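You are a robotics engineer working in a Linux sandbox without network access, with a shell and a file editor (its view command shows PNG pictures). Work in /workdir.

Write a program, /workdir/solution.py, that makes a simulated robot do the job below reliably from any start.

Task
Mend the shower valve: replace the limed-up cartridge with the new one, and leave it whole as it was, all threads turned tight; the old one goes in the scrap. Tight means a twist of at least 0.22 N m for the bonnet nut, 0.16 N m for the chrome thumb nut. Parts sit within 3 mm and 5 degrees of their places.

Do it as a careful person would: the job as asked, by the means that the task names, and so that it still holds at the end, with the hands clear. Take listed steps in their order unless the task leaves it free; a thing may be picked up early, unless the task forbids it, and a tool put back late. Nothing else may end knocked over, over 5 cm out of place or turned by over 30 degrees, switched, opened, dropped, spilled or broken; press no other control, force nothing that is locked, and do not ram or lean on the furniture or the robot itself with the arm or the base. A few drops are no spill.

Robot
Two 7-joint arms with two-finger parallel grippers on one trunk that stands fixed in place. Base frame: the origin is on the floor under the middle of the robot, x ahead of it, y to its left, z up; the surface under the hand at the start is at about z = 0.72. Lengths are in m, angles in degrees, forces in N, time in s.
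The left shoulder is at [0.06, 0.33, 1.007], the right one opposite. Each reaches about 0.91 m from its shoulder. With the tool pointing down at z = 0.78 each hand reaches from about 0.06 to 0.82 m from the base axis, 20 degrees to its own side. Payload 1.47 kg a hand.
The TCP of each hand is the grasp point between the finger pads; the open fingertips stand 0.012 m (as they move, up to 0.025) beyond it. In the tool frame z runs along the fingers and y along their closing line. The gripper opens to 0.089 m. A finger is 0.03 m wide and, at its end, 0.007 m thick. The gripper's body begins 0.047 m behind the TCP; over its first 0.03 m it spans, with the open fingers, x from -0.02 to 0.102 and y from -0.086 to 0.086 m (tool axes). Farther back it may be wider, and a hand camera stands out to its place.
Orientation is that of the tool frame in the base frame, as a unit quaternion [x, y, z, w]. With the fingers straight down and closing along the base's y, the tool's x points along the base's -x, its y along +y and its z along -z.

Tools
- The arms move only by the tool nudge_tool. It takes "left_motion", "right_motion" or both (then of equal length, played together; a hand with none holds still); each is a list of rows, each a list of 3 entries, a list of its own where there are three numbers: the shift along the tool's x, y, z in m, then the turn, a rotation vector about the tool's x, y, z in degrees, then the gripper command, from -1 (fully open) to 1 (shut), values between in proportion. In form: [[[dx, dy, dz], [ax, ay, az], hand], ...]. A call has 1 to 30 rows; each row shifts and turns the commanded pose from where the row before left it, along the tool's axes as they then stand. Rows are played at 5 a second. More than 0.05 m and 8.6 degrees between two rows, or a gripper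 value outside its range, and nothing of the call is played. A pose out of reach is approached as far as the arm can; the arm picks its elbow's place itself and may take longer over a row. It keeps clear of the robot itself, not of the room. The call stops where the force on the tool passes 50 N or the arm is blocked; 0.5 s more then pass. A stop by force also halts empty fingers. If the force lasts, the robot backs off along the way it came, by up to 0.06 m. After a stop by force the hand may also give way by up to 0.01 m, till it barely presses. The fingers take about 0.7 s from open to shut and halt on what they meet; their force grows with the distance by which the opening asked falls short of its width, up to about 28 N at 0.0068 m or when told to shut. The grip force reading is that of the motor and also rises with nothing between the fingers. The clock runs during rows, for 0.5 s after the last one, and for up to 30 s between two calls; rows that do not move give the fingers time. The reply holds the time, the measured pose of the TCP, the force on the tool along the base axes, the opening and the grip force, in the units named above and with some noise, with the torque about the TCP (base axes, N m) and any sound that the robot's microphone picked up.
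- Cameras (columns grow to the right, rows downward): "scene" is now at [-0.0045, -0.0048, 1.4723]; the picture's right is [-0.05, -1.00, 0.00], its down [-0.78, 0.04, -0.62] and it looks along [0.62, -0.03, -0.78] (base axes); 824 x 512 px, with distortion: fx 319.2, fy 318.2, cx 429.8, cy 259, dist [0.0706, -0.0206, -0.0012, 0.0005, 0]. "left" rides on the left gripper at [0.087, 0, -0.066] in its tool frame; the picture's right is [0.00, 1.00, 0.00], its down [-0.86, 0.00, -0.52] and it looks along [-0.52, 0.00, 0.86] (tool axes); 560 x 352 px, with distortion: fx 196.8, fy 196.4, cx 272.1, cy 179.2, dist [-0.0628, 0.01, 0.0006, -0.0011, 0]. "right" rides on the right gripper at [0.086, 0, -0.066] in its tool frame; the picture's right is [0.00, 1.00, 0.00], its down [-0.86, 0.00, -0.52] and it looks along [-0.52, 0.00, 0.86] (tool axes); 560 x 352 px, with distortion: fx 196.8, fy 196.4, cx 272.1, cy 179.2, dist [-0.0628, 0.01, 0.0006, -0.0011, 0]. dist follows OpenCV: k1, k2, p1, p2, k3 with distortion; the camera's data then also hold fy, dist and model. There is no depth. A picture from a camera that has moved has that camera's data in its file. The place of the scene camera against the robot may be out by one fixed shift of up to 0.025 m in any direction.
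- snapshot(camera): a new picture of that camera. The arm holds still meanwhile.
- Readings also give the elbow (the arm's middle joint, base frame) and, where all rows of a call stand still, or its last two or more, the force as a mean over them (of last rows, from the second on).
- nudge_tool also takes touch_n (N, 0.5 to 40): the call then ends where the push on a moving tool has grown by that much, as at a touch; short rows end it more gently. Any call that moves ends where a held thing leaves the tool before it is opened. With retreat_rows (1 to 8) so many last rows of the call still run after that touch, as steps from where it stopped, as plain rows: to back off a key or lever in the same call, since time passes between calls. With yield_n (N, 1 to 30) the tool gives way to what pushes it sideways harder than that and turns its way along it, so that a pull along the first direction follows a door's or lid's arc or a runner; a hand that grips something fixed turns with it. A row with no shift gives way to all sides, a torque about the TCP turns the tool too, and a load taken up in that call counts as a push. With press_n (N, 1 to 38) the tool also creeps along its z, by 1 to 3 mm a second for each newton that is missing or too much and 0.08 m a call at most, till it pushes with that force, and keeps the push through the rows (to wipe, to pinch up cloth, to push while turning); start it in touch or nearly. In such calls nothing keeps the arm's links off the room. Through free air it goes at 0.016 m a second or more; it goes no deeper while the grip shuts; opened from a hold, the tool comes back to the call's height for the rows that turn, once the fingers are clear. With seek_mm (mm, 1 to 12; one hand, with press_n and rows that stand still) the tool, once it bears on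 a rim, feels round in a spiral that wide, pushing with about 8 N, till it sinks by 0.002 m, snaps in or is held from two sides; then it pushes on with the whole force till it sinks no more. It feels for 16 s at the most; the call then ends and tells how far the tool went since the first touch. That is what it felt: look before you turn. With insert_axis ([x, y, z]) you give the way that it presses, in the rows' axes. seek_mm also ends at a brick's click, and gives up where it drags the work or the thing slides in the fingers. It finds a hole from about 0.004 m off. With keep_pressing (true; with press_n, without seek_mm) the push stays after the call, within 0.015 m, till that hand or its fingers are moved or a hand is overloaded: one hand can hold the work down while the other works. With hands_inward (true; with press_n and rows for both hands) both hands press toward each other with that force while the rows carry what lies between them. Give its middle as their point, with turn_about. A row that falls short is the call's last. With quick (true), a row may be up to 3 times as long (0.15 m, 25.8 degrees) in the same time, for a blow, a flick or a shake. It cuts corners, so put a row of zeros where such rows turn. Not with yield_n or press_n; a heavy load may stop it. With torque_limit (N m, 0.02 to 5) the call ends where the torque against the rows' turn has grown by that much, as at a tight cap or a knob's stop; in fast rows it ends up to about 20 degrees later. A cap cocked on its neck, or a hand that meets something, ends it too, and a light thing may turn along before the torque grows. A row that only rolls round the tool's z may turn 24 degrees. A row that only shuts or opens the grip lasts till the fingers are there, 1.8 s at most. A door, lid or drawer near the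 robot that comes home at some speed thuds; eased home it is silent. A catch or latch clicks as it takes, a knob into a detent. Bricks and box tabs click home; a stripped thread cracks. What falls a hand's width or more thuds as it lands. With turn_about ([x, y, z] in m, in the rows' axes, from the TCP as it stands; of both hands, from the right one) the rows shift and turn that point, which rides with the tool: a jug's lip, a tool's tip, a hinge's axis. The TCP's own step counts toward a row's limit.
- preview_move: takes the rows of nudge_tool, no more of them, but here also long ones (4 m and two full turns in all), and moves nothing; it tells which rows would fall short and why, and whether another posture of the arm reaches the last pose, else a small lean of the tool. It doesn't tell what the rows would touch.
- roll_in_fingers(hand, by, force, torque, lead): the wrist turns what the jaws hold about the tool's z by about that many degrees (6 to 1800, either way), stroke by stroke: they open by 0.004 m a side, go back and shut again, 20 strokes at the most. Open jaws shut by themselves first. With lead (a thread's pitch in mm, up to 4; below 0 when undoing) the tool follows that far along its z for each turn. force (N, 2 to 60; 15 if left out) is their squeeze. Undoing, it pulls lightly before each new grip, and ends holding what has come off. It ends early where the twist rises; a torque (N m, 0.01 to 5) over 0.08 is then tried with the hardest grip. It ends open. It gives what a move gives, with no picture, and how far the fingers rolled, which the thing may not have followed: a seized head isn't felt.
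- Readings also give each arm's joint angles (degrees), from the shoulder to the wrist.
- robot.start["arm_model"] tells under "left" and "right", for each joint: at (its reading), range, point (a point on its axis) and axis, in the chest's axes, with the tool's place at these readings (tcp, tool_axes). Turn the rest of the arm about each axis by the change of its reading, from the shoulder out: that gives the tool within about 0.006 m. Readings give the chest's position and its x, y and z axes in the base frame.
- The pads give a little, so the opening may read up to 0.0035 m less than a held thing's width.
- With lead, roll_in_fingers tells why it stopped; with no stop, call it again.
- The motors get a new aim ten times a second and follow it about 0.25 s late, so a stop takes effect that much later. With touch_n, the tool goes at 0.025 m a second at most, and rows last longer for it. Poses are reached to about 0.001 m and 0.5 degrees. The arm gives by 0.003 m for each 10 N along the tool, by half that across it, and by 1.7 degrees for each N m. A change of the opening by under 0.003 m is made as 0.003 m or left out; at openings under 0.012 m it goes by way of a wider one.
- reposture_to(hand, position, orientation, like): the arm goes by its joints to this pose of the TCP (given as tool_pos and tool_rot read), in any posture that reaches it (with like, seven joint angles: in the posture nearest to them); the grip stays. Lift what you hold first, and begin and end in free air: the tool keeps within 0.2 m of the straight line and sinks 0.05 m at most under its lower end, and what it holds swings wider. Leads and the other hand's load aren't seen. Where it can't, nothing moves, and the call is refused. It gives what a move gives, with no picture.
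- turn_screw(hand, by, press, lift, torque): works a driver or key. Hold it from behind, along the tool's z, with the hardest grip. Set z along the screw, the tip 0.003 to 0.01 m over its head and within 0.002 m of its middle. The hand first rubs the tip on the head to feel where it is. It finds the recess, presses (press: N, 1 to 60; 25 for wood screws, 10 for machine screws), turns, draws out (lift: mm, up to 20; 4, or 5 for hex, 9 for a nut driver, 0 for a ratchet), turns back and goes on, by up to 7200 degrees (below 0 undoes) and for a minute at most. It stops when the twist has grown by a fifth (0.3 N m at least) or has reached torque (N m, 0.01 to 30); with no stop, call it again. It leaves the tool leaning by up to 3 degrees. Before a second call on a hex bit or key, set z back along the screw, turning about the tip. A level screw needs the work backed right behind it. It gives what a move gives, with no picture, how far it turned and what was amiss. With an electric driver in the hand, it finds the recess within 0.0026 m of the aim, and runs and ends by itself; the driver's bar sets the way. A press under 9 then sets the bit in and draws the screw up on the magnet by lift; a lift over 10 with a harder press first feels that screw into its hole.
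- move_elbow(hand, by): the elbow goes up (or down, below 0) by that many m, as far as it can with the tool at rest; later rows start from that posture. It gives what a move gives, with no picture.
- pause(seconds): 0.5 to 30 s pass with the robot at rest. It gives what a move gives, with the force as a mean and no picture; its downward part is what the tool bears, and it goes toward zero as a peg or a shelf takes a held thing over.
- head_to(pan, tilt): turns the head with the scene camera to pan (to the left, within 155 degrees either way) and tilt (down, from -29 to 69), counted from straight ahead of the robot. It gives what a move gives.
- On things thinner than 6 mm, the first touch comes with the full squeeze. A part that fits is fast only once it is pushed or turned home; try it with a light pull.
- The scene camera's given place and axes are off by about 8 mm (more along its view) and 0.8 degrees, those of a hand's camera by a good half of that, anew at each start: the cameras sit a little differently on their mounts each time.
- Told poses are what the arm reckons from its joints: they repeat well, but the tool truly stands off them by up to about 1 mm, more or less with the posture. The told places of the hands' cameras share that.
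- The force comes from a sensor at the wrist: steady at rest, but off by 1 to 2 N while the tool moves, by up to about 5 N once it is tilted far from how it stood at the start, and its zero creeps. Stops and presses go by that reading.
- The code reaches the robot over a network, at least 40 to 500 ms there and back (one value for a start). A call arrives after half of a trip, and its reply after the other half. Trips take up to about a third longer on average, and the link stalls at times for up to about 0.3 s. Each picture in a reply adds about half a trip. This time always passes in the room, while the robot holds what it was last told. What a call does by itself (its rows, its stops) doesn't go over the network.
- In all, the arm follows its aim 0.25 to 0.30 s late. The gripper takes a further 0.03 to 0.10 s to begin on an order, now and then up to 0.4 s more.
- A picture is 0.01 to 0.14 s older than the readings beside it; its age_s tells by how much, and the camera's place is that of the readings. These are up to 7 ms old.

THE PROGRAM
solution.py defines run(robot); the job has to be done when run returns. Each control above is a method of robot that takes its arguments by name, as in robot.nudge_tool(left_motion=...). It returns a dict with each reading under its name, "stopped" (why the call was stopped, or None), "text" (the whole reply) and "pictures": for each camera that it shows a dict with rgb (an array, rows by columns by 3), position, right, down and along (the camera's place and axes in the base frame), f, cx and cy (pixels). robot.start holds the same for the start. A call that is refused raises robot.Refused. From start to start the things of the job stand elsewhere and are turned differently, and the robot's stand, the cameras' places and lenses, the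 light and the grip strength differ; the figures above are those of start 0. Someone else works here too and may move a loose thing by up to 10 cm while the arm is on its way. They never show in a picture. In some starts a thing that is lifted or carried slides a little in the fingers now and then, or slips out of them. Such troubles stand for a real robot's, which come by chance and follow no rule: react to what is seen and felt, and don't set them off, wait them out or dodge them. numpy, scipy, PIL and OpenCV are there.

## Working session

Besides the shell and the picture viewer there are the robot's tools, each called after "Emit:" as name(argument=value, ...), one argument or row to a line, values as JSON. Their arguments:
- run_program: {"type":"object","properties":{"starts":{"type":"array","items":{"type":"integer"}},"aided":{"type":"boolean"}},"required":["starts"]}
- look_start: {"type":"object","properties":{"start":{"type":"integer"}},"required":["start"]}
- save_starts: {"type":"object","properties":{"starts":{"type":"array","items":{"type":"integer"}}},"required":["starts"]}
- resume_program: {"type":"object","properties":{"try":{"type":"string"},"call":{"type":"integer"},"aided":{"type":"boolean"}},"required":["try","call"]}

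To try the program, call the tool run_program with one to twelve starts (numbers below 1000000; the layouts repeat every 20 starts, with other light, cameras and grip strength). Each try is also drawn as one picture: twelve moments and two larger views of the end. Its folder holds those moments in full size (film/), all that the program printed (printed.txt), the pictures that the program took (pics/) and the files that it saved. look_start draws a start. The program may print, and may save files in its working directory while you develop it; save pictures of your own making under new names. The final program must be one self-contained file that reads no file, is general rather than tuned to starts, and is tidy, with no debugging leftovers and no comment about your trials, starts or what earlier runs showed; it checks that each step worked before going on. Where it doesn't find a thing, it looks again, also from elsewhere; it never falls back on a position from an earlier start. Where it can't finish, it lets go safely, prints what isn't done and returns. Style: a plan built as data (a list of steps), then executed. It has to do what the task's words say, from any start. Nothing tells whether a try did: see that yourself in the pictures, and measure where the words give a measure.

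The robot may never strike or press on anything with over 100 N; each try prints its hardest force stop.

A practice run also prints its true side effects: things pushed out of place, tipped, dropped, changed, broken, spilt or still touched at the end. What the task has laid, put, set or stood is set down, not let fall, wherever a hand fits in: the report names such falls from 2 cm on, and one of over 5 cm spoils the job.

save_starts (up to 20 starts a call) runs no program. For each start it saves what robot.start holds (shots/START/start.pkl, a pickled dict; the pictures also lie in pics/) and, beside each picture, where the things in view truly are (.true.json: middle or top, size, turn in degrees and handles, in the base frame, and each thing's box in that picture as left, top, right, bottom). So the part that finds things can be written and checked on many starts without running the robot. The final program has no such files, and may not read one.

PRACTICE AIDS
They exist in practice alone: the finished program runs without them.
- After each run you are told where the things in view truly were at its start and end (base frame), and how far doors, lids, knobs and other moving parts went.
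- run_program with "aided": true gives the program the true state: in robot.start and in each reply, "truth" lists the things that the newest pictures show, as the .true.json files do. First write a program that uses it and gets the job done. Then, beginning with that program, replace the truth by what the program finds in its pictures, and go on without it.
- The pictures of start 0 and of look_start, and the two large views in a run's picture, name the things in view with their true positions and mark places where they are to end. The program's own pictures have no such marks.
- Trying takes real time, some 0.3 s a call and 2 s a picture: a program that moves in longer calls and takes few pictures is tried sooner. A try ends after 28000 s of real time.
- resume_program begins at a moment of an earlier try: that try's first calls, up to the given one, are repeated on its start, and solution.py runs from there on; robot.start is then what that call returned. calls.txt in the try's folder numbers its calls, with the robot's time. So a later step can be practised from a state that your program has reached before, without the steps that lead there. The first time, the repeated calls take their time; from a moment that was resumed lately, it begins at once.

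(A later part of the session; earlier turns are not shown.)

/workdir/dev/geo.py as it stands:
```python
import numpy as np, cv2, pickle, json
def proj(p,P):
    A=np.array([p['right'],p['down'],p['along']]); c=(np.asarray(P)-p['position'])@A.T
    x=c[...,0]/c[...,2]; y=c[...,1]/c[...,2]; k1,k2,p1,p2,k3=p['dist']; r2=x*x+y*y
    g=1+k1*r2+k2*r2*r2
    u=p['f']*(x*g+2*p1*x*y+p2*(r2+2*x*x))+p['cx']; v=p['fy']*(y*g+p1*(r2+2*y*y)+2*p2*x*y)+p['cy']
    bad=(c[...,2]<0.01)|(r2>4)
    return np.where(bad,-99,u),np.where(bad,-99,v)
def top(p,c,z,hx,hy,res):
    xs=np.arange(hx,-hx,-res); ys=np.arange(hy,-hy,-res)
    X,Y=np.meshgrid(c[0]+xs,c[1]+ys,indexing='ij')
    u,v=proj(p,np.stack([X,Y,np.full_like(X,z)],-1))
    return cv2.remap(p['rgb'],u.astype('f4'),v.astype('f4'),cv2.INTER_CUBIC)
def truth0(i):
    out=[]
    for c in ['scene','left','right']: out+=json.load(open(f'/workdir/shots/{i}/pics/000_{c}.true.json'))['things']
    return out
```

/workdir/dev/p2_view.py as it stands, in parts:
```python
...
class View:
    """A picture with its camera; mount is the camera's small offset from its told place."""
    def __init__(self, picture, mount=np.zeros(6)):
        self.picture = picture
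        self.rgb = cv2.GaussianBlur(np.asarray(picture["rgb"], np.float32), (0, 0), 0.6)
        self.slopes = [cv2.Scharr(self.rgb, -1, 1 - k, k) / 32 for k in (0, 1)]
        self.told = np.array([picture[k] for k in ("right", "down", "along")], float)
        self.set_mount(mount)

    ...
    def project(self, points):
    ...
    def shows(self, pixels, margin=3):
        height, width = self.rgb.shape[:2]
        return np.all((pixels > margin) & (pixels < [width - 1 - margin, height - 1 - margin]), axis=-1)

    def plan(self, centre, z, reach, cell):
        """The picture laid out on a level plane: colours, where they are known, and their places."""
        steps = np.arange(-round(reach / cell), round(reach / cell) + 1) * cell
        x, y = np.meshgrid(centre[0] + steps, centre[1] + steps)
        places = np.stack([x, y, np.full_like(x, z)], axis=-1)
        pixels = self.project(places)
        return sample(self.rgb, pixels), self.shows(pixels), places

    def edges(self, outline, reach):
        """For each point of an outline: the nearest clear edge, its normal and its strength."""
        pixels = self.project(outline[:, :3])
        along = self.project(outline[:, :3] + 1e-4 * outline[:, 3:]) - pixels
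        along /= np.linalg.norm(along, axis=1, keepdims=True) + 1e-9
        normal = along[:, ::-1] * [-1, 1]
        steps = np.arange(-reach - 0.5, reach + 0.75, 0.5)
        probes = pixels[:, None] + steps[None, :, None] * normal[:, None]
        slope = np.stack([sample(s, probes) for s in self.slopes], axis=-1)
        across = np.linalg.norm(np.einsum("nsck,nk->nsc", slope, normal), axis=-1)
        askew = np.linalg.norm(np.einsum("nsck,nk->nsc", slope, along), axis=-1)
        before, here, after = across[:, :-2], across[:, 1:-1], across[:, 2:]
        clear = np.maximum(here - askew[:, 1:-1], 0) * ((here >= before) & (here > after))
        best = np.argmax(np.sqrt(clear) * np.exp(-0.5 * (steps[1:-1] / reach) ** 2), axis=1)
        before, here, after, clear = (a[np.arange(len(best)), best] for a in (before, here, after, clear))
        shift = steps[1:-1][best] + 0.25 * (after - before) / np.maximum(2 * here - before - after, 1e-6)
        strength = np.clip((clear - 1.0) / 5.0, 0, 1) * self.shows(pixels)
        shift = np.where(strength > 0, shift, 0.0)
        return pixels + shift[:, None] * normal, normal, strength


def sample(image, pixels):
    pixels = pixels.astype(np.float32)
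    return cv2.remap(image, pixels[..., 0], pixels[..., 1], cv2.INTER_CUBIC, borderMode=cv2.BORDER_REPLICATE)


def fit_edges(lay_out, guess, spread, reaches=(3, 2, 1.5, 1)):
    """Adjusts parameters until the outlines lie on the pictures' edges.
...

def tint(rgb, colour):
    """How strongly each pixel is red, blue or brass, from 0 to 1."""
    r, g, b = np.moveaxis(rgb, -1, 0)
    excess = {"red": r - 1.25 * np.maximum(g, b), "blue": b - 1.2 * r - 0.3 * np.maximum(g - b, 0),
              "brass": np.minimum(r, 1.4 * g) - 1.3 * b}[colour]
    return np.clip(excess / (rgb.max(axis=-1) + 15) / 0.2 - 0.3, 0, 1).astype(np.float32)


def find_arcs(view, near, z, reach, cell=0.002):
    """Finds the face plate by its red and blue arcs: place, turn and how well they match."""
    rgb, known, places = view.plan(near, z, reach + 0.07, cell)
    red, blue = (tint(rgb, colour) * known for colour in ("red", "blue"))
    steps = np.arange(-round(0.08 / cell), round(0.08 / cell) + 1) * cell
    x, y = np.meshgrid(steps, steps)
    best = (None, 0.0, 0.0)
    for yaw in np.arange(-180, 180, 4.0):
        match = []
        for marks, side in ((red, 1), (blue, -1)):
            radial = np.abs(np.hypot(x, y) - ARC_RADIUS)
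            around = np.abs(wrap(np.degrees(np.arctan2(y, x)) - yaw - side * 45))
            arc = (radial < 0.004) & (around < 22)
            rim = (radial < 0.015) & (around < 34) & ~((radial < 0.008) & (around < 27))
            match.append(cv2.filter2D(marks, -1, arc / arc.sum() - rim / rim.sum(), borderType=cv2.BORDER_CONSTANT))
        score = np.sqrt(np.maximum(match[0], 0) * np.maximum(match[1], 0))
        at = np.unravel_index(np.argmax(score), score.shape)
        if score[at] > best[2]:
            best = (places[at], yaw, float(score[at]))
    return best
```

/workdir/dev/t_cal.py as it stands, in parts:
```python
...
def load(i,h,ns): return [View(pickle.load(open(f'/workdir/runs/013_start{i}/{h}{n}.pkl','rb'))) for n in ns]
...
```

View /workdir/pics/a.png

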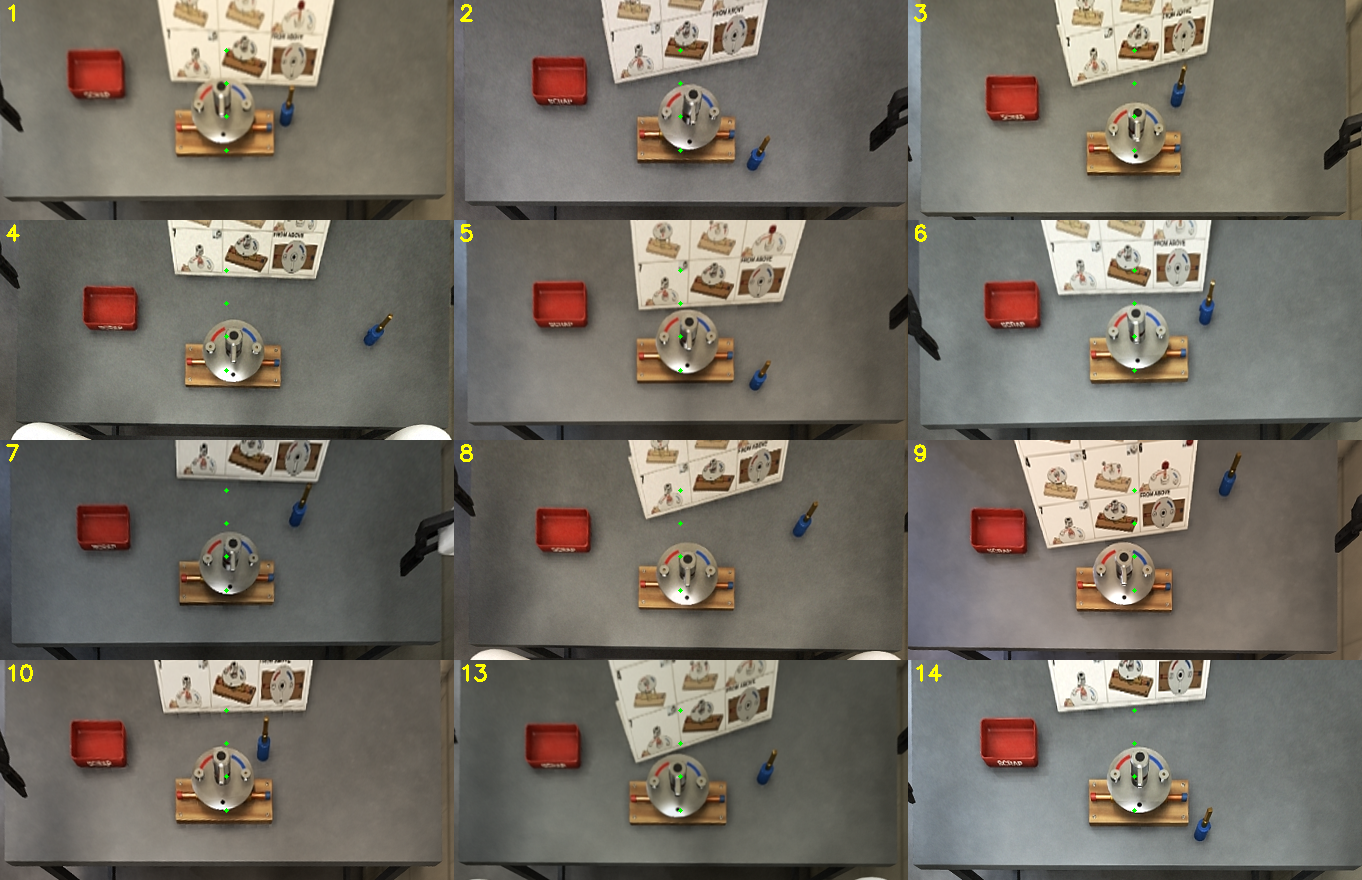

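```bash
mkdir -p /workdir/dev/src; cd /workdir/dev/src
cat > 0_head.py <<'E'
"""Mends the shower valve: strips it, swaps its cartridge and builds it up again.

Lengths are in m, angles in degrees, forces in N. All frames have z up. A part's frame lies in
the middle of its underside, the valve's on the table under its stem with the lever along -x.
A hand's frame lies at the TCP; its jaws close along y and its camera sits on the -x side.
"""
import re
from dataclasses import dataclass, field, replace

import cv2
import numpy as np
from scipy.optimize import least_squares
from scipy.spatial.transform import Rotation as Rot

TABLE_HEIGHT = 0.72     # roughly; each hand feels for the exact height
ATTEMPTS = 6


class Setback(Exception):
    """Something went wrong that a fresh attempt at the step may cure."""


class Trouble(Exception):
    """The job cannot go on."""

E
cat > 1_geom.py <<'E'

# ---------------------------------------------------------------- geometry

def turn_z(degrees):
    return Rot.from_euler("z", degrees, degrees=True).as_matrix()


def heading(degrees):
    return np.array([np.cos(np.radians(degrees)), np.sin(np.radians(degrees)), 0.0])


def bearing(vector):
    return float(np.degrees(np.arctan2(vector[1], vector[0])))


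def wrap(degrees, period=360.0):
    return (degrees + period / 2) % period - period / 2


def apart(a, b):
    """The level distance between two points."""
    return float(np.hypot(a[0] - b[0], a[1] - b[1]))


class Pose:
    def __init__(self, position=(0.0, 0.0, 0.0), yaw=0.0, rotation=None):
        self.position = np.array(position, float)
        self.rotation = turn_z(yaw) if rotation is None else rotation

    def __matmul__(self, other):
        return Pose(self.point(other.position), rotation=self.rotation @ other.rotation)

    def point(self, local):
        return self.position + np.asarray(local, float) @ self.rotation.T

    def inverse(self):
        return Pose(-self.position @ self.rotation, rotation=self.rotation.T)

    def moved_to(self, position):
        return Pose(position, rotation=self.rotation)

    def at_height(self, z):
        return self.moved_to([*self.position[:2], z])

    def raised(self, by):
        return self.at_height(self.z + by)

    def turned(self, by):
        return Pose(self.position, rotation=turn_z(by) @ self.rotation)

    @property
    def z(self):
        return self.position[2]

    @property
    def yaw(self):
        r = self.rotation
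        return bearing([r[0, 0] + r[1, 1], r[1, 0] - r[0, 1]])


def circle(radius, z, centre=(0.0, 0.0), start=0.0, end=360.0, spacing=0.002):
    """An outline is an array of rows: a point and the edge's direction there."""
    count = max(12, int(np.radians(end - start) * radius / spacing))
    a = np.radians(start + (end - start) * (np.arange(count) + 0.5) / count)
    return np.stack([centre[0] + radius * np.cos(a), centre[1] + radius * np.sin(a),
                     0 * a + z, -np.sin(a), np.cos(a), 0 * a], axis=1)


def line(start, end, spacing=0.001):
    start, end = np.array(start, float), np.array(end, float)
    length = np.linalg.norm(end - start)
    count = max(2, int(length / spacing))
    share = (np.arange(count)[:, None] + 0.5) / count
    return np.hstack([start + share * (end - start), np.tile((end - start) / length, (count, 1))])


def placed(outline, pose):
    return np.hstack([pose.point(outline[:, :3]), outline[:, 3:] @ pose.rotation.T])


def square(side, z):
    half, reach = side / 2, side / 2 - 0.0012
    edge = line((half, -reach, z), (half, reach, z), 0.0008)
    return np.vstack([placed(edge, Pose(yaw=90 * k)) for k in range(4)])


def posts(rows, pose):
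    """Bodies are sets of upright cylinders; a row holds x, y, the height of one end and the radius."""
    rows = np.array(rows, float).reshape(-1, 4)
    return np.hstack([pose.point(rows[:, :3]), rows[:, 3:]])


def room_between(hanging, standing):
    """The narrowest gap between cylinders that hang from above and ones that stand on the table."""
    offset = hanging[:, None] - standing[None]
    beside = np.hypot(offset[..., 0], offset[..., 1]) - hanging[:, None, 3] - standing[None, :, 3]
    return float(np.maximum(beside, offset[..., 2]).min())

E
cat > 2_parts.py <<'E'

# ---------------------------------------------------------------- the valve and its parts

@dataclass(frozen=True)
class Thread:
    pitch: float    # mm
    length: float   # from where it catches to where it is home
    tight: float    # the twist asked for, N m
    aim: float      # the twist it is given, N m


@dataclass(frozen=True, eq=False)
class Part:
    name: str
    hand: str
    seat: tuple                 # its place in the valve's frame
    entry: float                # the height of its underside where it first meets the valve
    body: list                  # cylinders, the tallest first
    width: float                # across the grip
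    hold: float                 # the height of the TCP in the grip
    colour: str
    rounds: list                # radius and height of circular edges, the top face's outer one first
    marks: list = field(default_factory=list)   # edges that show how it is turned
    period: float = 360.0       # the turn after which it looks the same
    grips: tuple = tuple(range(0, 360, 15))     # the hand's yaws against it
    aside: tuple = (0.0, 0.0)   # where it is best put down, in the valve's frame
    thread: Thread = None

    @property
    def height(self):
        return self.body[0][2]

    @property
    def radius(self):
        return max(np.hypot(x, y) + radius for x, y, _, radius in self.body)

    @property
    def outline(self):
        return np.vstack([circle(r, z, spacing=max(0.002, r / 14)) for r, z in self.rounds] + self.marks)


ARC_RADIUS = 0.0615     # of the red and blue arcs on the face plate, 45 degrees to either side of x


def plate_marks():
    marks = [circle(0.0057, 0.003, (-0.0647, 0.0), spacing=0.0015)]
    for side in (1, -1):
        marks += [circle(radius, 0.003, start=45 * side - 21, end=45 * side + 21) for radius in (0.0573, 0.0658)]
        marks += [line(*(heading(side * end) * radius + (0, 0, 0.003) for radius in (0.0588, 0.0643)))
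                  for end in (22, 68)]
    return marks


def lug_marks():
    sides = [line((-0.0184, y, 0.0355), (-0.021, y, 0.0355), 0.0004) for y in (0.0036, -0.0036)]
    return sides + [line((-0.0215, -0.003, 0.0355), (-0.0215, 0.003, 0.0355), 0.0003)]


HANDLE = Part("handle", "left", seat=(0, 0, 0.115), entry=0.136, width=0.044, hold=0.026, colour="chrome",
              body=[(0, 0, 0.0304, 0.022), (-0.035, 0, 0.028, 0.012), (-0.053, 0, 0.028, 0.012)],
              rounds=[(0.0185, 0.0302), (0.0109, 0.0304)],
              marks=[line((-0.026, y, 0.024), (-0.06, y, 0.024), 0.002) for y in (0.006, -0.006)],
              grips=(0, 15, 30, 150, 165, 180, 195, 210, 330, 345), aside=(-0.04, 0.41))
RING = Part("stop ring", "left", seat=(0, 0, 0.104), entry=0.136, width=0.032, hold=0.0265, colour="red",
            body=[(0, 0, 0.011, 0.016)], rounds=[(0.016, 0.011)], marks=[square(0.0108, 0.011)], period=90,
            aside=(0.045, 0.42))
LEFT_NUT = Part("left thumb nut", "left", seat=(0, 0.06, 0.087), entry=0.099, width=0.024, hold=0.0265,
                colour="chrome", body=[(0, 0, 0.014, 0.012)], rounds=[(0.012, 0.014), (0.0028, 0.014)],
                aside=(-0.04, 0.50), thread=Thread(pitch=1.0, length=0.006, tight=0.16, aim=0.25))
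RIGHT_NUT = replace(LEFT_NUT, name="right thumb nut", hand="right", seat=(0, -0.06, 0.087), aside=(0.0, -0.26))
PLATE = Part("face plate", "left", seat=(0, 0, 0.084), entry=0.136, width=0.040, hold=0.030, colour="chrome",
             body=[(0, 0, 0.020, 0.020), (0, 0, 0.003, 0.082)],
             rounds=[(0.020, 0.020), (0.0814, 0.003), (0.0085, 0.020)], marks=plate_marks(), aside=(-0.01, 0.26))
BONNET = Part("bonnet nut", "left", seat=(0, 0, 0.0545), entry=0.136, width=0.053, hold=0.038, colour="brass",
              body=[(0, 0, 0.029, 0.0265)], rounds=[(0.0262, 0.029), (0.010, 0.029)],
              aside=(0.045, 0.51), thread=Thread(pitch=1.5, length=0.0045, tight=0.22, aim=0.35))
NEW_CARTRIDGE = Part("new cartridge", "right", seat=(0, 0, 0.036), entry=0.080, width=0.010, hold=0.095,
                     colour="blue", body=[(0, 0, 0.100, 0.008), (0, 0, 0.043, 0.022)], rounds=[(0.0174, 0.0425)],
                     marks=[square(0.010, 0.098)] + lug_marks(), grips=(0, 90, 180, 270), aside=(0.0, -0.28))
OLD_CARTRIDGE = replace(NEW_CARTRIDGE, name="old cartridge", hand="left", colour="lime", aside=(0.0, 0.26))
AS_FOUND = (OLD_CARTRIDGE, BONNET, PLATE, LEFT_NUT, RIGHT_NUT, RING, HANDLE)

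VALVE_BODY = ([(0, 0, 0.075, 0.027), (0, 0.06, 0.099, 0.008), (0, -0.06, 0.099, 0.008)]
              + [(0, y, 0.055, 0.02) for y in np.linspace(-0.12, 0.12, 9)]
              + [(x, y, 0.02, 0.035) for x in (-0.028, 0.028) for y in np.linspace(-0.113, 0.113, 7)])
TRAY_SIZE = (0.11, 0.15)
TRAY_FLOOR = 0.004
TRAY_BODY = [(x, y, 0.03, 0.035) for x in (-0.028, 0.028) for y in (-0.048, 0.0, 0.048)]

E
python3 - <<'E'
s=open('/workdir/dev/p2_view.py').read()
s=s[:s.index('def tint')]
s=s.replace('''        self.told = np.array''','''        self.told = np.array''')
s+='''def tint(rgb, colour):
    """How strongly each pixel is red, blue or brass, from 0 to 1."""
    r, g, b = np.moveaxis(rgb, -1, 0)
    excess = {"red": r - 1.25 * np.maximum(g, b), "blue": b - 1.2 * r - 0.3 * np.maximum(g - b, 0),
              "brass": np.minimum(r, 1.4 * g) - 1.3 * b}[colour]
    return np.clip(excess / (rgb.max(axis=-1) + 15) / 0.2 - 0.3, 0, 1).astype(np.float32)


def polar(reach, cell):
    """The distance and bearing of each cell of a square grid from its middle."""
    steps = np.arange(-round(reach / cell), round(reach / cell) + 1) * cell
    x, y = np.meshgrid(steps, steps)
    return np.hypot(x, y), np.degrees(np.arctan2(y, x))


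def correlate(image, kernel):
    return cv2.filter2D(image.astype(np.float32), -1, kernel.astype(np.float32), borderType=cv2.BORDER_CONSTANT)


def find_arcs(view, near, z, reach, cell=0.002):
    """Finds the face plate by its red and blue arcs; gives the pose of its face, or None."""
    rgb, known, places = view.plan(near, z, reach + 0.07, cell)
    tints = {side: tint(rgb, colour) * known for side, colour in ((1, "red"), (-1, "blue"))}
    radius, angle = polar(0.08, cell)
    radial = np.abs(radius - ARC_RADIUS)
    best, best_score = None, 0.3
    for yaw in range(0, 360, 4):
        score = 1.0
        for side, marks in tints.items():
            around = np.abs(wrap(angle - yaw - side * 45))
            arc = (radial < 0.004) & (around < 22)
            rim = (radial < 0.015) & (around < 34) & ~((radial < 0.008) & (around < 27))
            score = score * np.sqrt(np.maximum(correlate(marks, arc / arc.sum() - rim / rim.sum()), 0))
        at = np.unravel_index(np.argmax(score), score.shape)
        if score[at] > best_score:
            best, best_score = Pose(places[at], yaw), score[at]
    return best


def patches(mask, places):
    """The places covered by each connected patch of a plan, the largest first."""
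    count, labels, stats, _ = cv2.connectedComponentsWithStats(mask.astype(np.uint8))
    order = sorted(range(1, count), key=lambda k: -stats[k, cv2.CC_STAT_AREA])
    return [places[labels == k] for k in order[:8]]


def find_tray(view, near, table, reach):
    """Finds the red scrap tray; gives its pose and whether all of it shows, or None."""
    rgb, known, places = view.plan(near, table + 0.015, reach, 0.003)
    red = ((tint(rgb, "red") > 0.5) & known).astype(np.uint8)
    for patch in patches(cv2.morphologyEx(red, cv2.MORPH_OPEN, np.ones((3, 3))), places):
        middle, size, yaw = cv2.minAreaRect(patch[:, :2].astype(np.float32))
        if len(patch) * 0.003 ** 2 > 0.2 * np.prod(TRAY_SIZE):
            whole = np.abs(np.sort(size) - TRAY_SIZE).max() < 0.025
            return Pose([*middle, table], yaw + 90 * (size[0] > size[1])), whole
    return None


def find_blue(view, valve, reach):
    """Roughly where the blue cartridge stands clear of the valve, or None."""
    rgb, known, places = view.plan(valve.position, valve.z + 0.025, reach, 0.003)
    for patch in patches((tint(rgb, "blue") > 0.6) & known, places):
        if 0.0006 < len(patch) * 0.003 ** 2 < 0.004:
            return Pose(patch.mean(axis=0)).at_height(valve.z)
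    return None


def find_leaflet(view, valve):
    """The white leaflet that leans back behind the valve, as a set of cylinders."""
    cell = 0.005
    rgb, known, places = view.plan(valve.position, valve.z, 0.6, cell)
    local = valve.inverse().point(places)
    light = rgb.min(axis=-1)
    bare = np.median(light[known & (np.abs(local[..., 0]) < 0.1)])
    sight = (PLATE.seat[2] + PLATE.height) / (view.position[2] - places[..., 2:])
    off_plate = np.linalg.norm((places + sight * (view.position - places) - valve.position)[..., :2], axis=-1) > 0.095
    white = (light > 1.35 * bare) & known & off_plate & (local[..., 0] > 0.08) & (np.abs(local[..., 1]) < 0.45)
    white = cv2.morphologyEx(white.astype(np.uint8), cv2.MORPH_CLOSE, np.ones((3, 3)))
    found = patches(white, places)
    if not found or len(found[0]) * cell ** 2 < 0.01:
        return np.zeros((0, 4))
    hull = cv2.convexHull(found[0][:, :2].astype(np.float32))
    grid = places[::4, ::4].reshape(-1, 3)
    inside = grid[[cv2.pointPolygonTest(hull, (float(x), float(y)), False) >= 0 for x, y, _ in grid]]
    return np.array([(x, y, z + min(0.27, 0.04 + 3 * (x - inside[inside[:, 1] == y, 0].min())), 0.015)
                     for x, y, z in inside])


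def likely_places(view, part, near, floor, reach):
    """The places where a picture shows an upright part's circles and colour, the best first."""
    cell, score = 0.0008, 0.0
    for radius, z in reversed(part.rounds):
        rgb, known, places = view.plan(near, floor + z, reach + part.radius, cell)
        dx, dy = (cv2.Scharr(rgb, -1, 1 - k, k) / 32 for k in (0, 1))
        xx, yy, xy = (np.mean(a * b, axis=-1) for a, b in ((dx, dx), (dy, dy), (dx, dy)))
        weight = known / (xx + yy + 2.0 ** 2)
        distance, angle = polar(radius + 0.003, cell)
        edge = np.exp(-0.5 * ((distance - radius) / 0.0006) ** 2)
        edge /= edge.sum() * len(part.rounds)
        score += (correlate(weight * (xx - yy), edge * np.cos(np.radians(2 * angle)))
                  + correlate(weight * 2 * xy, edge * np.sin(np.radians(2 * angle))))
    face = (distance > 0.55 * radius) & (distance < 0.92 * radius)
    if part.colour == "chrome":
        tinted = np.max([tint(rgb, colour) for colour in ("red", "blue", "brass")], axis=0)
        score *= 1 - correlate(tinted, face / face.sum())
    else:
        score *= correlate(tint(rgb, part.colour), face / face.sum())
    peaks = (score == cv2.dilate(score, np.ones((9, 9)))) & (score > 0.2)
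    peaks &= np.abs(places[..., :2] - near[:2]).max(axis=-1) <= reach
    order = np.argsort(-score[peaks])[:4]
    return [(Pose([x, y, floor]), float(s)) for (x, y, _), s in zip(places[peaks][order], score[peaks][order])]


def fit_upright(view, outline, pose, spread=(0.002, 0.002, 3.0)):
    """Shifts and turns an outline on its level till it fits; gives its pose and the share seen."""
    def at(p):
        return Pose([p[0], p[1], pose.z], p[2])

    fit, seen = fit_edges(lambda p: [(view, placed(outline, at(p)))], [*pose.position[:2], pose.yaw], spread)
    return at(fit), seen


def recognise(view, part, last, reach, taken=()):
    """The pose of a part that stands upright within reach of its last pose, or None."""
    best, best_score = None, 0.25
    for pose, score in likely_places(view, part, last.position, last.z, reach):
        if any(apart(pose.position, position) < radius for position, radius in taken):
            continue
        if part.marks:
            marks = np.vstack(part.marks)
            yaws = last.yaw + np.arange(-part.period / 2, part.period / 2, 3.0)
            pose = pose.turned(max(yaws, key=lambda yaw: view.match(placed(marks, pose.turned(yaw)))))
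        pose, seen = fit_upright(view, part.outline, pose)
        if score * seen > best_score:
            best, best_score = pose, score * seen
    return best

'''
s=s.replace('''    def edges(self, outline, reach):
        """For each point of an outline: the nearest clear edge, its normal and its strength."""
        pixels = self.project(outline[:, :3])
        along = self.project(outline[:, :3] + 1e-4 * outline[:, 3:]) - pixels
        along /= np.linalg.norm(along, axis=1, keepdims=True) + 1e-9
        normal = along[:, ::-1] * [-1, 1]
        steps = np.arange(-reach - 0.5, reach + 0.75, 0.5)
        probes = pixels[:, None] + steps[None, :, None] * normal[:, None]
        slope = np.stack([sample(s, probes) for s in self.slopes], axis=-1)
        across = np.linalg.norm(np.einsum("nsck,nk->nsc", slope, normal), axis=-1)
        askew = np.linalg.norm(np.einsum("nsck,nk->nsc", slope, along), axis=-1)
        before''','''    def probe(self, outline, steps):
        """The picture's slopes across and along an outline, so many pixels to its side."""
        pixels = self.project(outline[:, :3])
        along = self.project(outline[:, :3] + 1e-4 * outline[:, 3:]) - pixels
        along /= np.linalg.norm(along, axis=1, keepdims=True) + 1e-9
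        normal = along[:, ::-1] * [-1, 1]
        probes = pixels[:, None] + steps[None, :, None] * normal[:, None]
        slope = np.stack([sample(s, probes) for s in self.slopes], axis=-1)
        across, askew = (np.linalg.norm(np.einsum("nsck,nk->nsc", slope, d), axis=-1) for d in (normal, along))
        return pixels, normal, across, askew

    def match(self, outline):
        """How well an outline lies on edges, from -1 to 1."""
        pixels, _, across, askew = self.probe(outline, np.zeros(1))
        return float(np.mean(((across ** 2 - askew ** 2) / (across ** 2 + askew ** 2 + 40))[:, 0] * self.shows(pixels)))

    def edges(self, outline, reach):
        """For each point of an outline: the nearest clear edge, its normal and its strength."""
        steps = np.arange(-reach - 0.5, reach + 0.75, 0.5)
        pixels, normal, across, askew = self.probe(outline, steps)
        before''')
open('/workdir/dev/src/3_pictures.py','w').write(s)
E
cat > ../ld.py <<'E'
import glob,pickle,time,sys,os,json
for _f in sorted(glob.glob('/workdir/dev/src/[0-9]_*.py')): exec(compile(open(_f).read(),_f,'exec'))
from geo import truth0
def L(run,n,m=np.zeros(6)): return View(pickle.load(open(f'/workdir/runs/{run}/{n}.pkl','rb')),m)
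def crop(v,o,c=None,half=45,S=5):
    px=v.project(o[:,:3]); c=px.mean(0) if c is None else c
    M=np.array([[S,0,(half-c[0])*S],[0,S,(half-c[1])*S]],float)
    im=cv2.warpAffine(np.ascontiguousarray(v.picture['rgb']),M,(int(2*half*S),int(2*half*S)),flags=cv2.INTER_CUBIC)
    for q in (px-c+half)*S: cv2.circle(im,(int(round(q[0])),int(round(q[1]))),1,(0,255,0),-1)
    return im
def save(T,cols,name='a'):
    while len(T)%cols: T.append(T[0]*0)
    cv2.imwrite(f'/workdir/pics/{name}.png',np.vstack([np.hstack(T[k:k+cols]) for k in range(0,len(T),cols)])[:,:,::-1])
ST=[1,2,3,4,5,6,7,8,9,10,13,14]
E
cd ..; cat > t_r1.py <<'E'
from ld import *
import ld
m=pickle.load(open('/tmp/m0.pkl','rb'))
for run,n in (('005_start0','a8'),('008_start0','e0'),('008_start0','e6'),('009_start0','f4'),('008_start0','e7')):
    v=L(run,n,m); c=v.position+v.axes[2]*(0.72-v.position[2])/v.axes[2][2]
    for part in (HANDLE,RING,LEFT_NUT,PLATE,BONNET):
        t=time.time(); out=[]
        for pose,s in likely_places(v,part,c,0.72,0.2):
            p=recognise(v,part,pose,0.003); seen=fit_upright(v,part.outline,p or pose)[1]
            out.append('(%.4f %.4f %s s%.2f q%.2f)'%(*(p or pose).position[:2],'%.1f'%p.yaw if p else '--',s,seen))
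        if out: print(n,part.name,*out,'%.1fs'%(time.time()-t))
T=[]
for i in ST:
    m=pickle.load(open(f'/tmp/cal{i}right.pkl','rb'))
    t=[t for t in truth0(i) if t['name']=='new cartridge'][0]
    yaw=t['yaw']+90; P=np.array([*(np.array(t['centre'][:2])+0.002*heading(yaw)[:2]),0.72]); print(i,end=' ')
    for n in range(4):
        v=L(f'013_start{i}',f'cart{n}',m[4:]); p=recognise(v,NEW_CARTRIDGE,Pose(P+[.02,.01,0]),0.1)
        print(None if p is None else '%5.1f %5.1f %6.1f'%(*((p.position-P)[:2]*1000),wrap(p.yaw-yaw)),end=' | ')
    sc=L(f'013_start{i}','sc'); f=find_arcs(sc,(0.5,0),0.807,0.35,0.003); V=f.at_height(0.72)
    Vt=np.array([t for t in truth0(i) if t['name']=='face plate'][0]['centre']); d=Vt-V.position
    b=find_blue(sc,V,0.6); tr=find_tray(sc,V.position,0.72,0.6); lf=find_leaflet(sc,V)
    print(((b.position+d-P)[:2]*1000).round(),((tr[0].position+d-Vt)[:2]*1000).round(),round(tr[0].yaw),tr[1],len(lf))
    im,_,_=sc.plan(V.position,0.72,0.6,0.004); im=np.clip(im,0,255).astype(np.uint8)
    for x,y,z,r in lf: cv2.circle(im,(int((x-V.position[0]+0.6)/0.004),int((y-V.position[1]+0.6)/0.004)),1,(0,255,0) if z>0.9 else (255,0,0),-1)
    T.append(np.ascontiguousarray(im.transpose(1,0,2)[::-1,::-1][:190]))
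save(T,4)
E
time python3 t_r1.py
```

```text
a8 handle (0.4446 0.1713 3.6 s0.89 q0.79) (0.4392 0.1765 -- s0.33 q0.23) (0.4256 0.2637 -- s0.29 q0.22) (0.4272 0.1941 -- s0.27 q0.12) 0.5s
a8 stop ring (0.4438 0.2701 17.8 s0.94 q1.00) (0.6304 0.3621 -- s0.41 q0.45) 0.1s
a8 left thumb nut (0.4561 0.1614 -0.0 s0.50 q0.76) (0.4336 0.1693 -- s0.38 q0.26) (0.5696 0.2461 -- s0.35 q0.26) (0.4000 0.1613 -- s0.33 q0.31) 0.2s
a8 face plate (0.4520 0.1653 -- s0.32 q0.15) 0.5s
a8 bonnet nut (0.5312 0.0957 -- s0.21 q0.28) (0.4648 0.0965 -- s0.21 q0.20) (0.5136 0.0885 -- s0.20 q0.19) 0.2s
e0 handle (0.4366 0.3433 -- s0.56 q0.30) (0.4294 0.2753 -- s0.30 q0.20) (0.4366 0.2697 -- s0.26 q0.16) (0.4318 0.2033 -- s0.25 q0.11) 0.4s
e0 stop ring (0.4445 0.2706 21.0 s0.97 q0.99) (0.6430 0.3489 -- s0.26 q0.25) (0.6430 0.2585 -- s0.26 q0.19) (0.6318 0.2545 -- s0.26 q0.23) 0.2s
e0 left thumb nut (0.4454 0.3507 -0.0 s0.83 q0.82) (0.4398 0.3449 -- s0.34 q0.35) (0.6006 0.3681 -- s0.30 q0.41) (0.4502 0.3577 -- s0.28 q0.24) 0.2s
e0 face plate (0.4454 0.3449 -- s0.23 q0.09) (0.4382 0.3489 -- s0.22 q0.05) 0.6s
e6 handle (0.5841 0.1626 -- s0.48 q0.35) (0.5409 0.1314 -- s0.37 q0.14) (0.5937 0.1610 -- s0.34 q0.28) (0.5753 0.1642 -- s0.33 q0.34) 0.4s
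e6 stop ring (0.6585 0.2594 -- s0.41 q0.28) (0.6641 0.2610 -- s0.39 q0.22) (0.5305 0.0658 -- s0.39 q0.22) (0.5305 0.0154 -- s0.38 q0.35) 0.2s
e6 left thumb nut (0.5809 0.2162 -- s0.56 q0.37) (0.5953 0.1570 -- s0.34 q0.21) (0.7585 0.0634 -- s0.34 q0.08) (0.8033 -0.0326 -- s0.33 q0.36) 0.2s
e6 face plate (0.5905 0.1618 -- s0.54 q0.31) (0.5793 0.1586 -- s0.30 q0.20) (0.5809 0.2106 -- s0.27 q0.15) (0.5953 0.1522 -- s0.25 q0.37) 0.7s
e6 bonnet nut (0.5249 0.0754 -- s0.27 q0.14) (0.5265 0.0706 -- s0.26 q0.14) (0.5521 -0.0366 -- s0.22 q0.27) (0.4929 0.0706 -- s0.22 q0.12) 0.2s
f4 handle (0.4500 0.4129 -- s0.46 q0.14) (0.5332 0.2361 -- s0.42 q0.20) (0.7740 0.3089 -- s0.26 q0.21) (0.5580 0.2081 -- s0.23 q0.16) 0.4s
f4 stop ring (0.6676 0.2337 -- s0.46 q0.17) (0.6404 0.3673 -- s0.42 q0.34) (0.6652 0.3737 -- s0.41 q0.21) (0.6660 0.3153 -- s0.34 q0.26) 0.2s
f4 left thumb nut (0.4463 0.4203 0.0 s0.77 q0.72) (0.5820 0.2265 -- s0.48 q0.22) (0.4524 0.4161 -- s0.31 q0.17) (0.4548 0.3537 -- s0.30 q0.24) 0.2s
f4 face plate (0.4532 0.4193 -- s0.23 q0.05) (0.4436 0.4153 -- s0.22 q0.07) (0.5380 0.2249 -- s0.20 q0.06) 0.6s
f4 bonnet nut (0.5664 0.3916 1.8 s0.92 q0.76) (0.5492 0.3865 -- s0.20 q0.13) 0.2s
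e7 handle (0.7567 -0.1456 -- s0.26 q0.32) (0.6559 0.0720 -- s0.25 q0.19) (0.7839 -0.0152 -- s0.25 q0.15) (0.6607 -0.1648 -- s0.25 q0.23) 0.4s
e7 stop ring (0.5327 0.0800 -- s0.26 q0.30) 0.1s
e7 left thumb nut (0.7719 -0.1488 -- s0.39 q0.35) (0.4047 0.1424 -- s0.32 q0.20) (0.7967 -0.0664 -- s0.30 q0.24) (0.5751 0.1448 -- s0.30 q0.21) 0.2s
e7 face plate (0.5783 0.1416 -- s0.22 q0.19) 0.5s
e7 bonnet nut (0.5607 -0.0496 -- s0.36 q0.29) (0.5487 0.0064 -- s0.31 q0.30) (0.5503 0.0480 -- s0.28 q0.22) (0.4903 -0.1576 -- s0.26 q0.25) 0.2s
1  -0.3   0.3    3.5 |   0.0  -0.1    4.4 |  -0.5   0.4    2.2 |  -0.1   0.4    0.4 | [-9. -4.] [165. 378.] 0 False 594
2  -2.0   0.9   -0.5 |  -2.3   0.8   -0.5 |  -1.9  -0.2    0.8 |  -1.3   0.1    2.4 | [-10.  -1.] [166. 373.] 180 False 489
3  -0.3   0.3   -1.6 |  -0.2   0.5   -1.7 | None |  -0.7   0.3  177.9 | [-7.  4.] [160. 357.] 180 True 409
4  -0.4  -0.4    0.4 |  -0.3  -0.4    0.3 |  -0.2  -0.5    0.3 |  -0.5  -0.4    0.1 | [-10.   3.] [166. 361.] 180 True 414
5  -0.3   0.6    1.8 |  -0.2   0.3   -2.7 |  -0.2   0.4   -2.3 |  -0.4   0.4   -0.2 | [-7. -2.] [160. 368.] 180 True 562
6  -0.6   0.1   -0.1 |  -0.2   0.0    0.4 |  -0.0  -0.1    0.2 |  -0.3  -0.4   -0.4 | [-3. -3.] [153. 372.] 0 False 508
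7  -0.6   0.0    0.8 |  -0.5  -0.1    1.4 |  -0.8  -0.1    0.8 |  -0.6   0.1    1.9 | [-2.  3.] [162. 361.] 0 True 342
8  -0.7   0.7   -1.4 |  -0.7   0.4   -1.0 |  -0.4   0.5    2.3 |  -0.6   0.1    0.8 | [-11.  -1.] [168. 361.] 180 True 411
9   0.3   0.9    0.2 |   0.4   0.4    0.6 |   0.4   0.5    0.6 |   0.3   0.4    0.5 | [-13.   5.] [169. 370.] 180 True 590
10   0.7   1.2    4.1 |   0.4   0.7   -0.4 | None |   0.0   0.8   -0.1 | [-7.  2.] [165. 370.] 0 False 406
13   0.3  -0.1    1.1 |   0.8  -0.3    0.8 |   0.9  -0.4   -0.5 |   0.6  -0.3   -1.0 | [-6. -2.] [164. 368.] 180 True 526
14  -1.5   1.1   -1.5 |  -0.8   1.3    0.0 |  -0.7   0.9    2.6 |  -0.2   0.8  -10.0 | [-15.  -4.] [166. 382.] 180 False 390
real	0m23.542s
user	0m23.300s
sys	0m0.656s
```

View /workdir/pics/a.png

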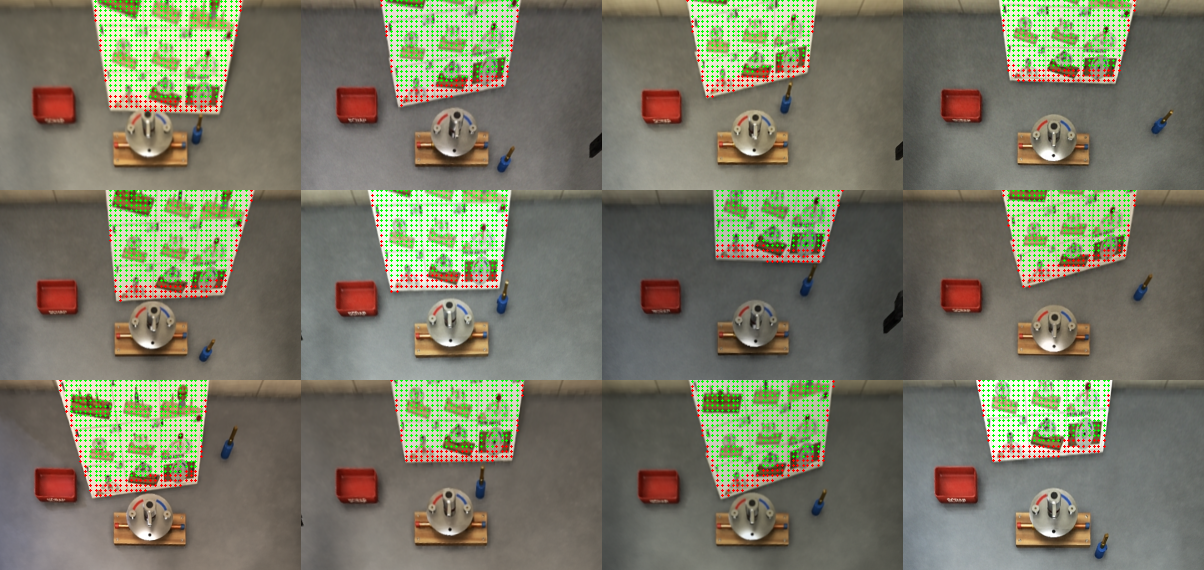

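```bash
cd /workdir/dev; cat > t_h.py <<'E'
from ld import *
m=pickle.load(open('/tmp/m0.pkl','rb')); T=[]
def lever(w,z,l,zt): return np.vstack([line((-0.026,y,z),(-l+0.005,y,z),0.003) for y in (w,-w)]+[line((-l,-0.004,zt),(-l,0.004,zt),0.002)])
o=np.vstack([lever(0.007,0.022,0.062,0.022),circle(0.0109,0.0304,spacing=0.005),circle(0.0185,0.0302,spacing=0.005)])
for run,n,P in [('005_start0',k,Pose([0.525,-0.05,0.835])) for k in ('a0','a1','a2','a4')]+[('005_start0','a8',Pose([0.4446,0.1706,0.72],20))]+[('011_start0','k4',Pose([0.525,-0.05,0.835]))]:
    v=L(run,n,m); T.append(crop(v,placed(o,P),half=80,S=3))
for n in (1,4,7):
    mm=pickle.load(open('/tmp/cal4right.pkl','rb')); v=L('013_start4',f'right{n}',mm[4:]); T.append(crop(v,placed(o,Pose([*mm[:2],0.835],mm[3])),half=80,S=3))
save(T,3)
E
python3 t_h.py
```

```text
(no output)
```

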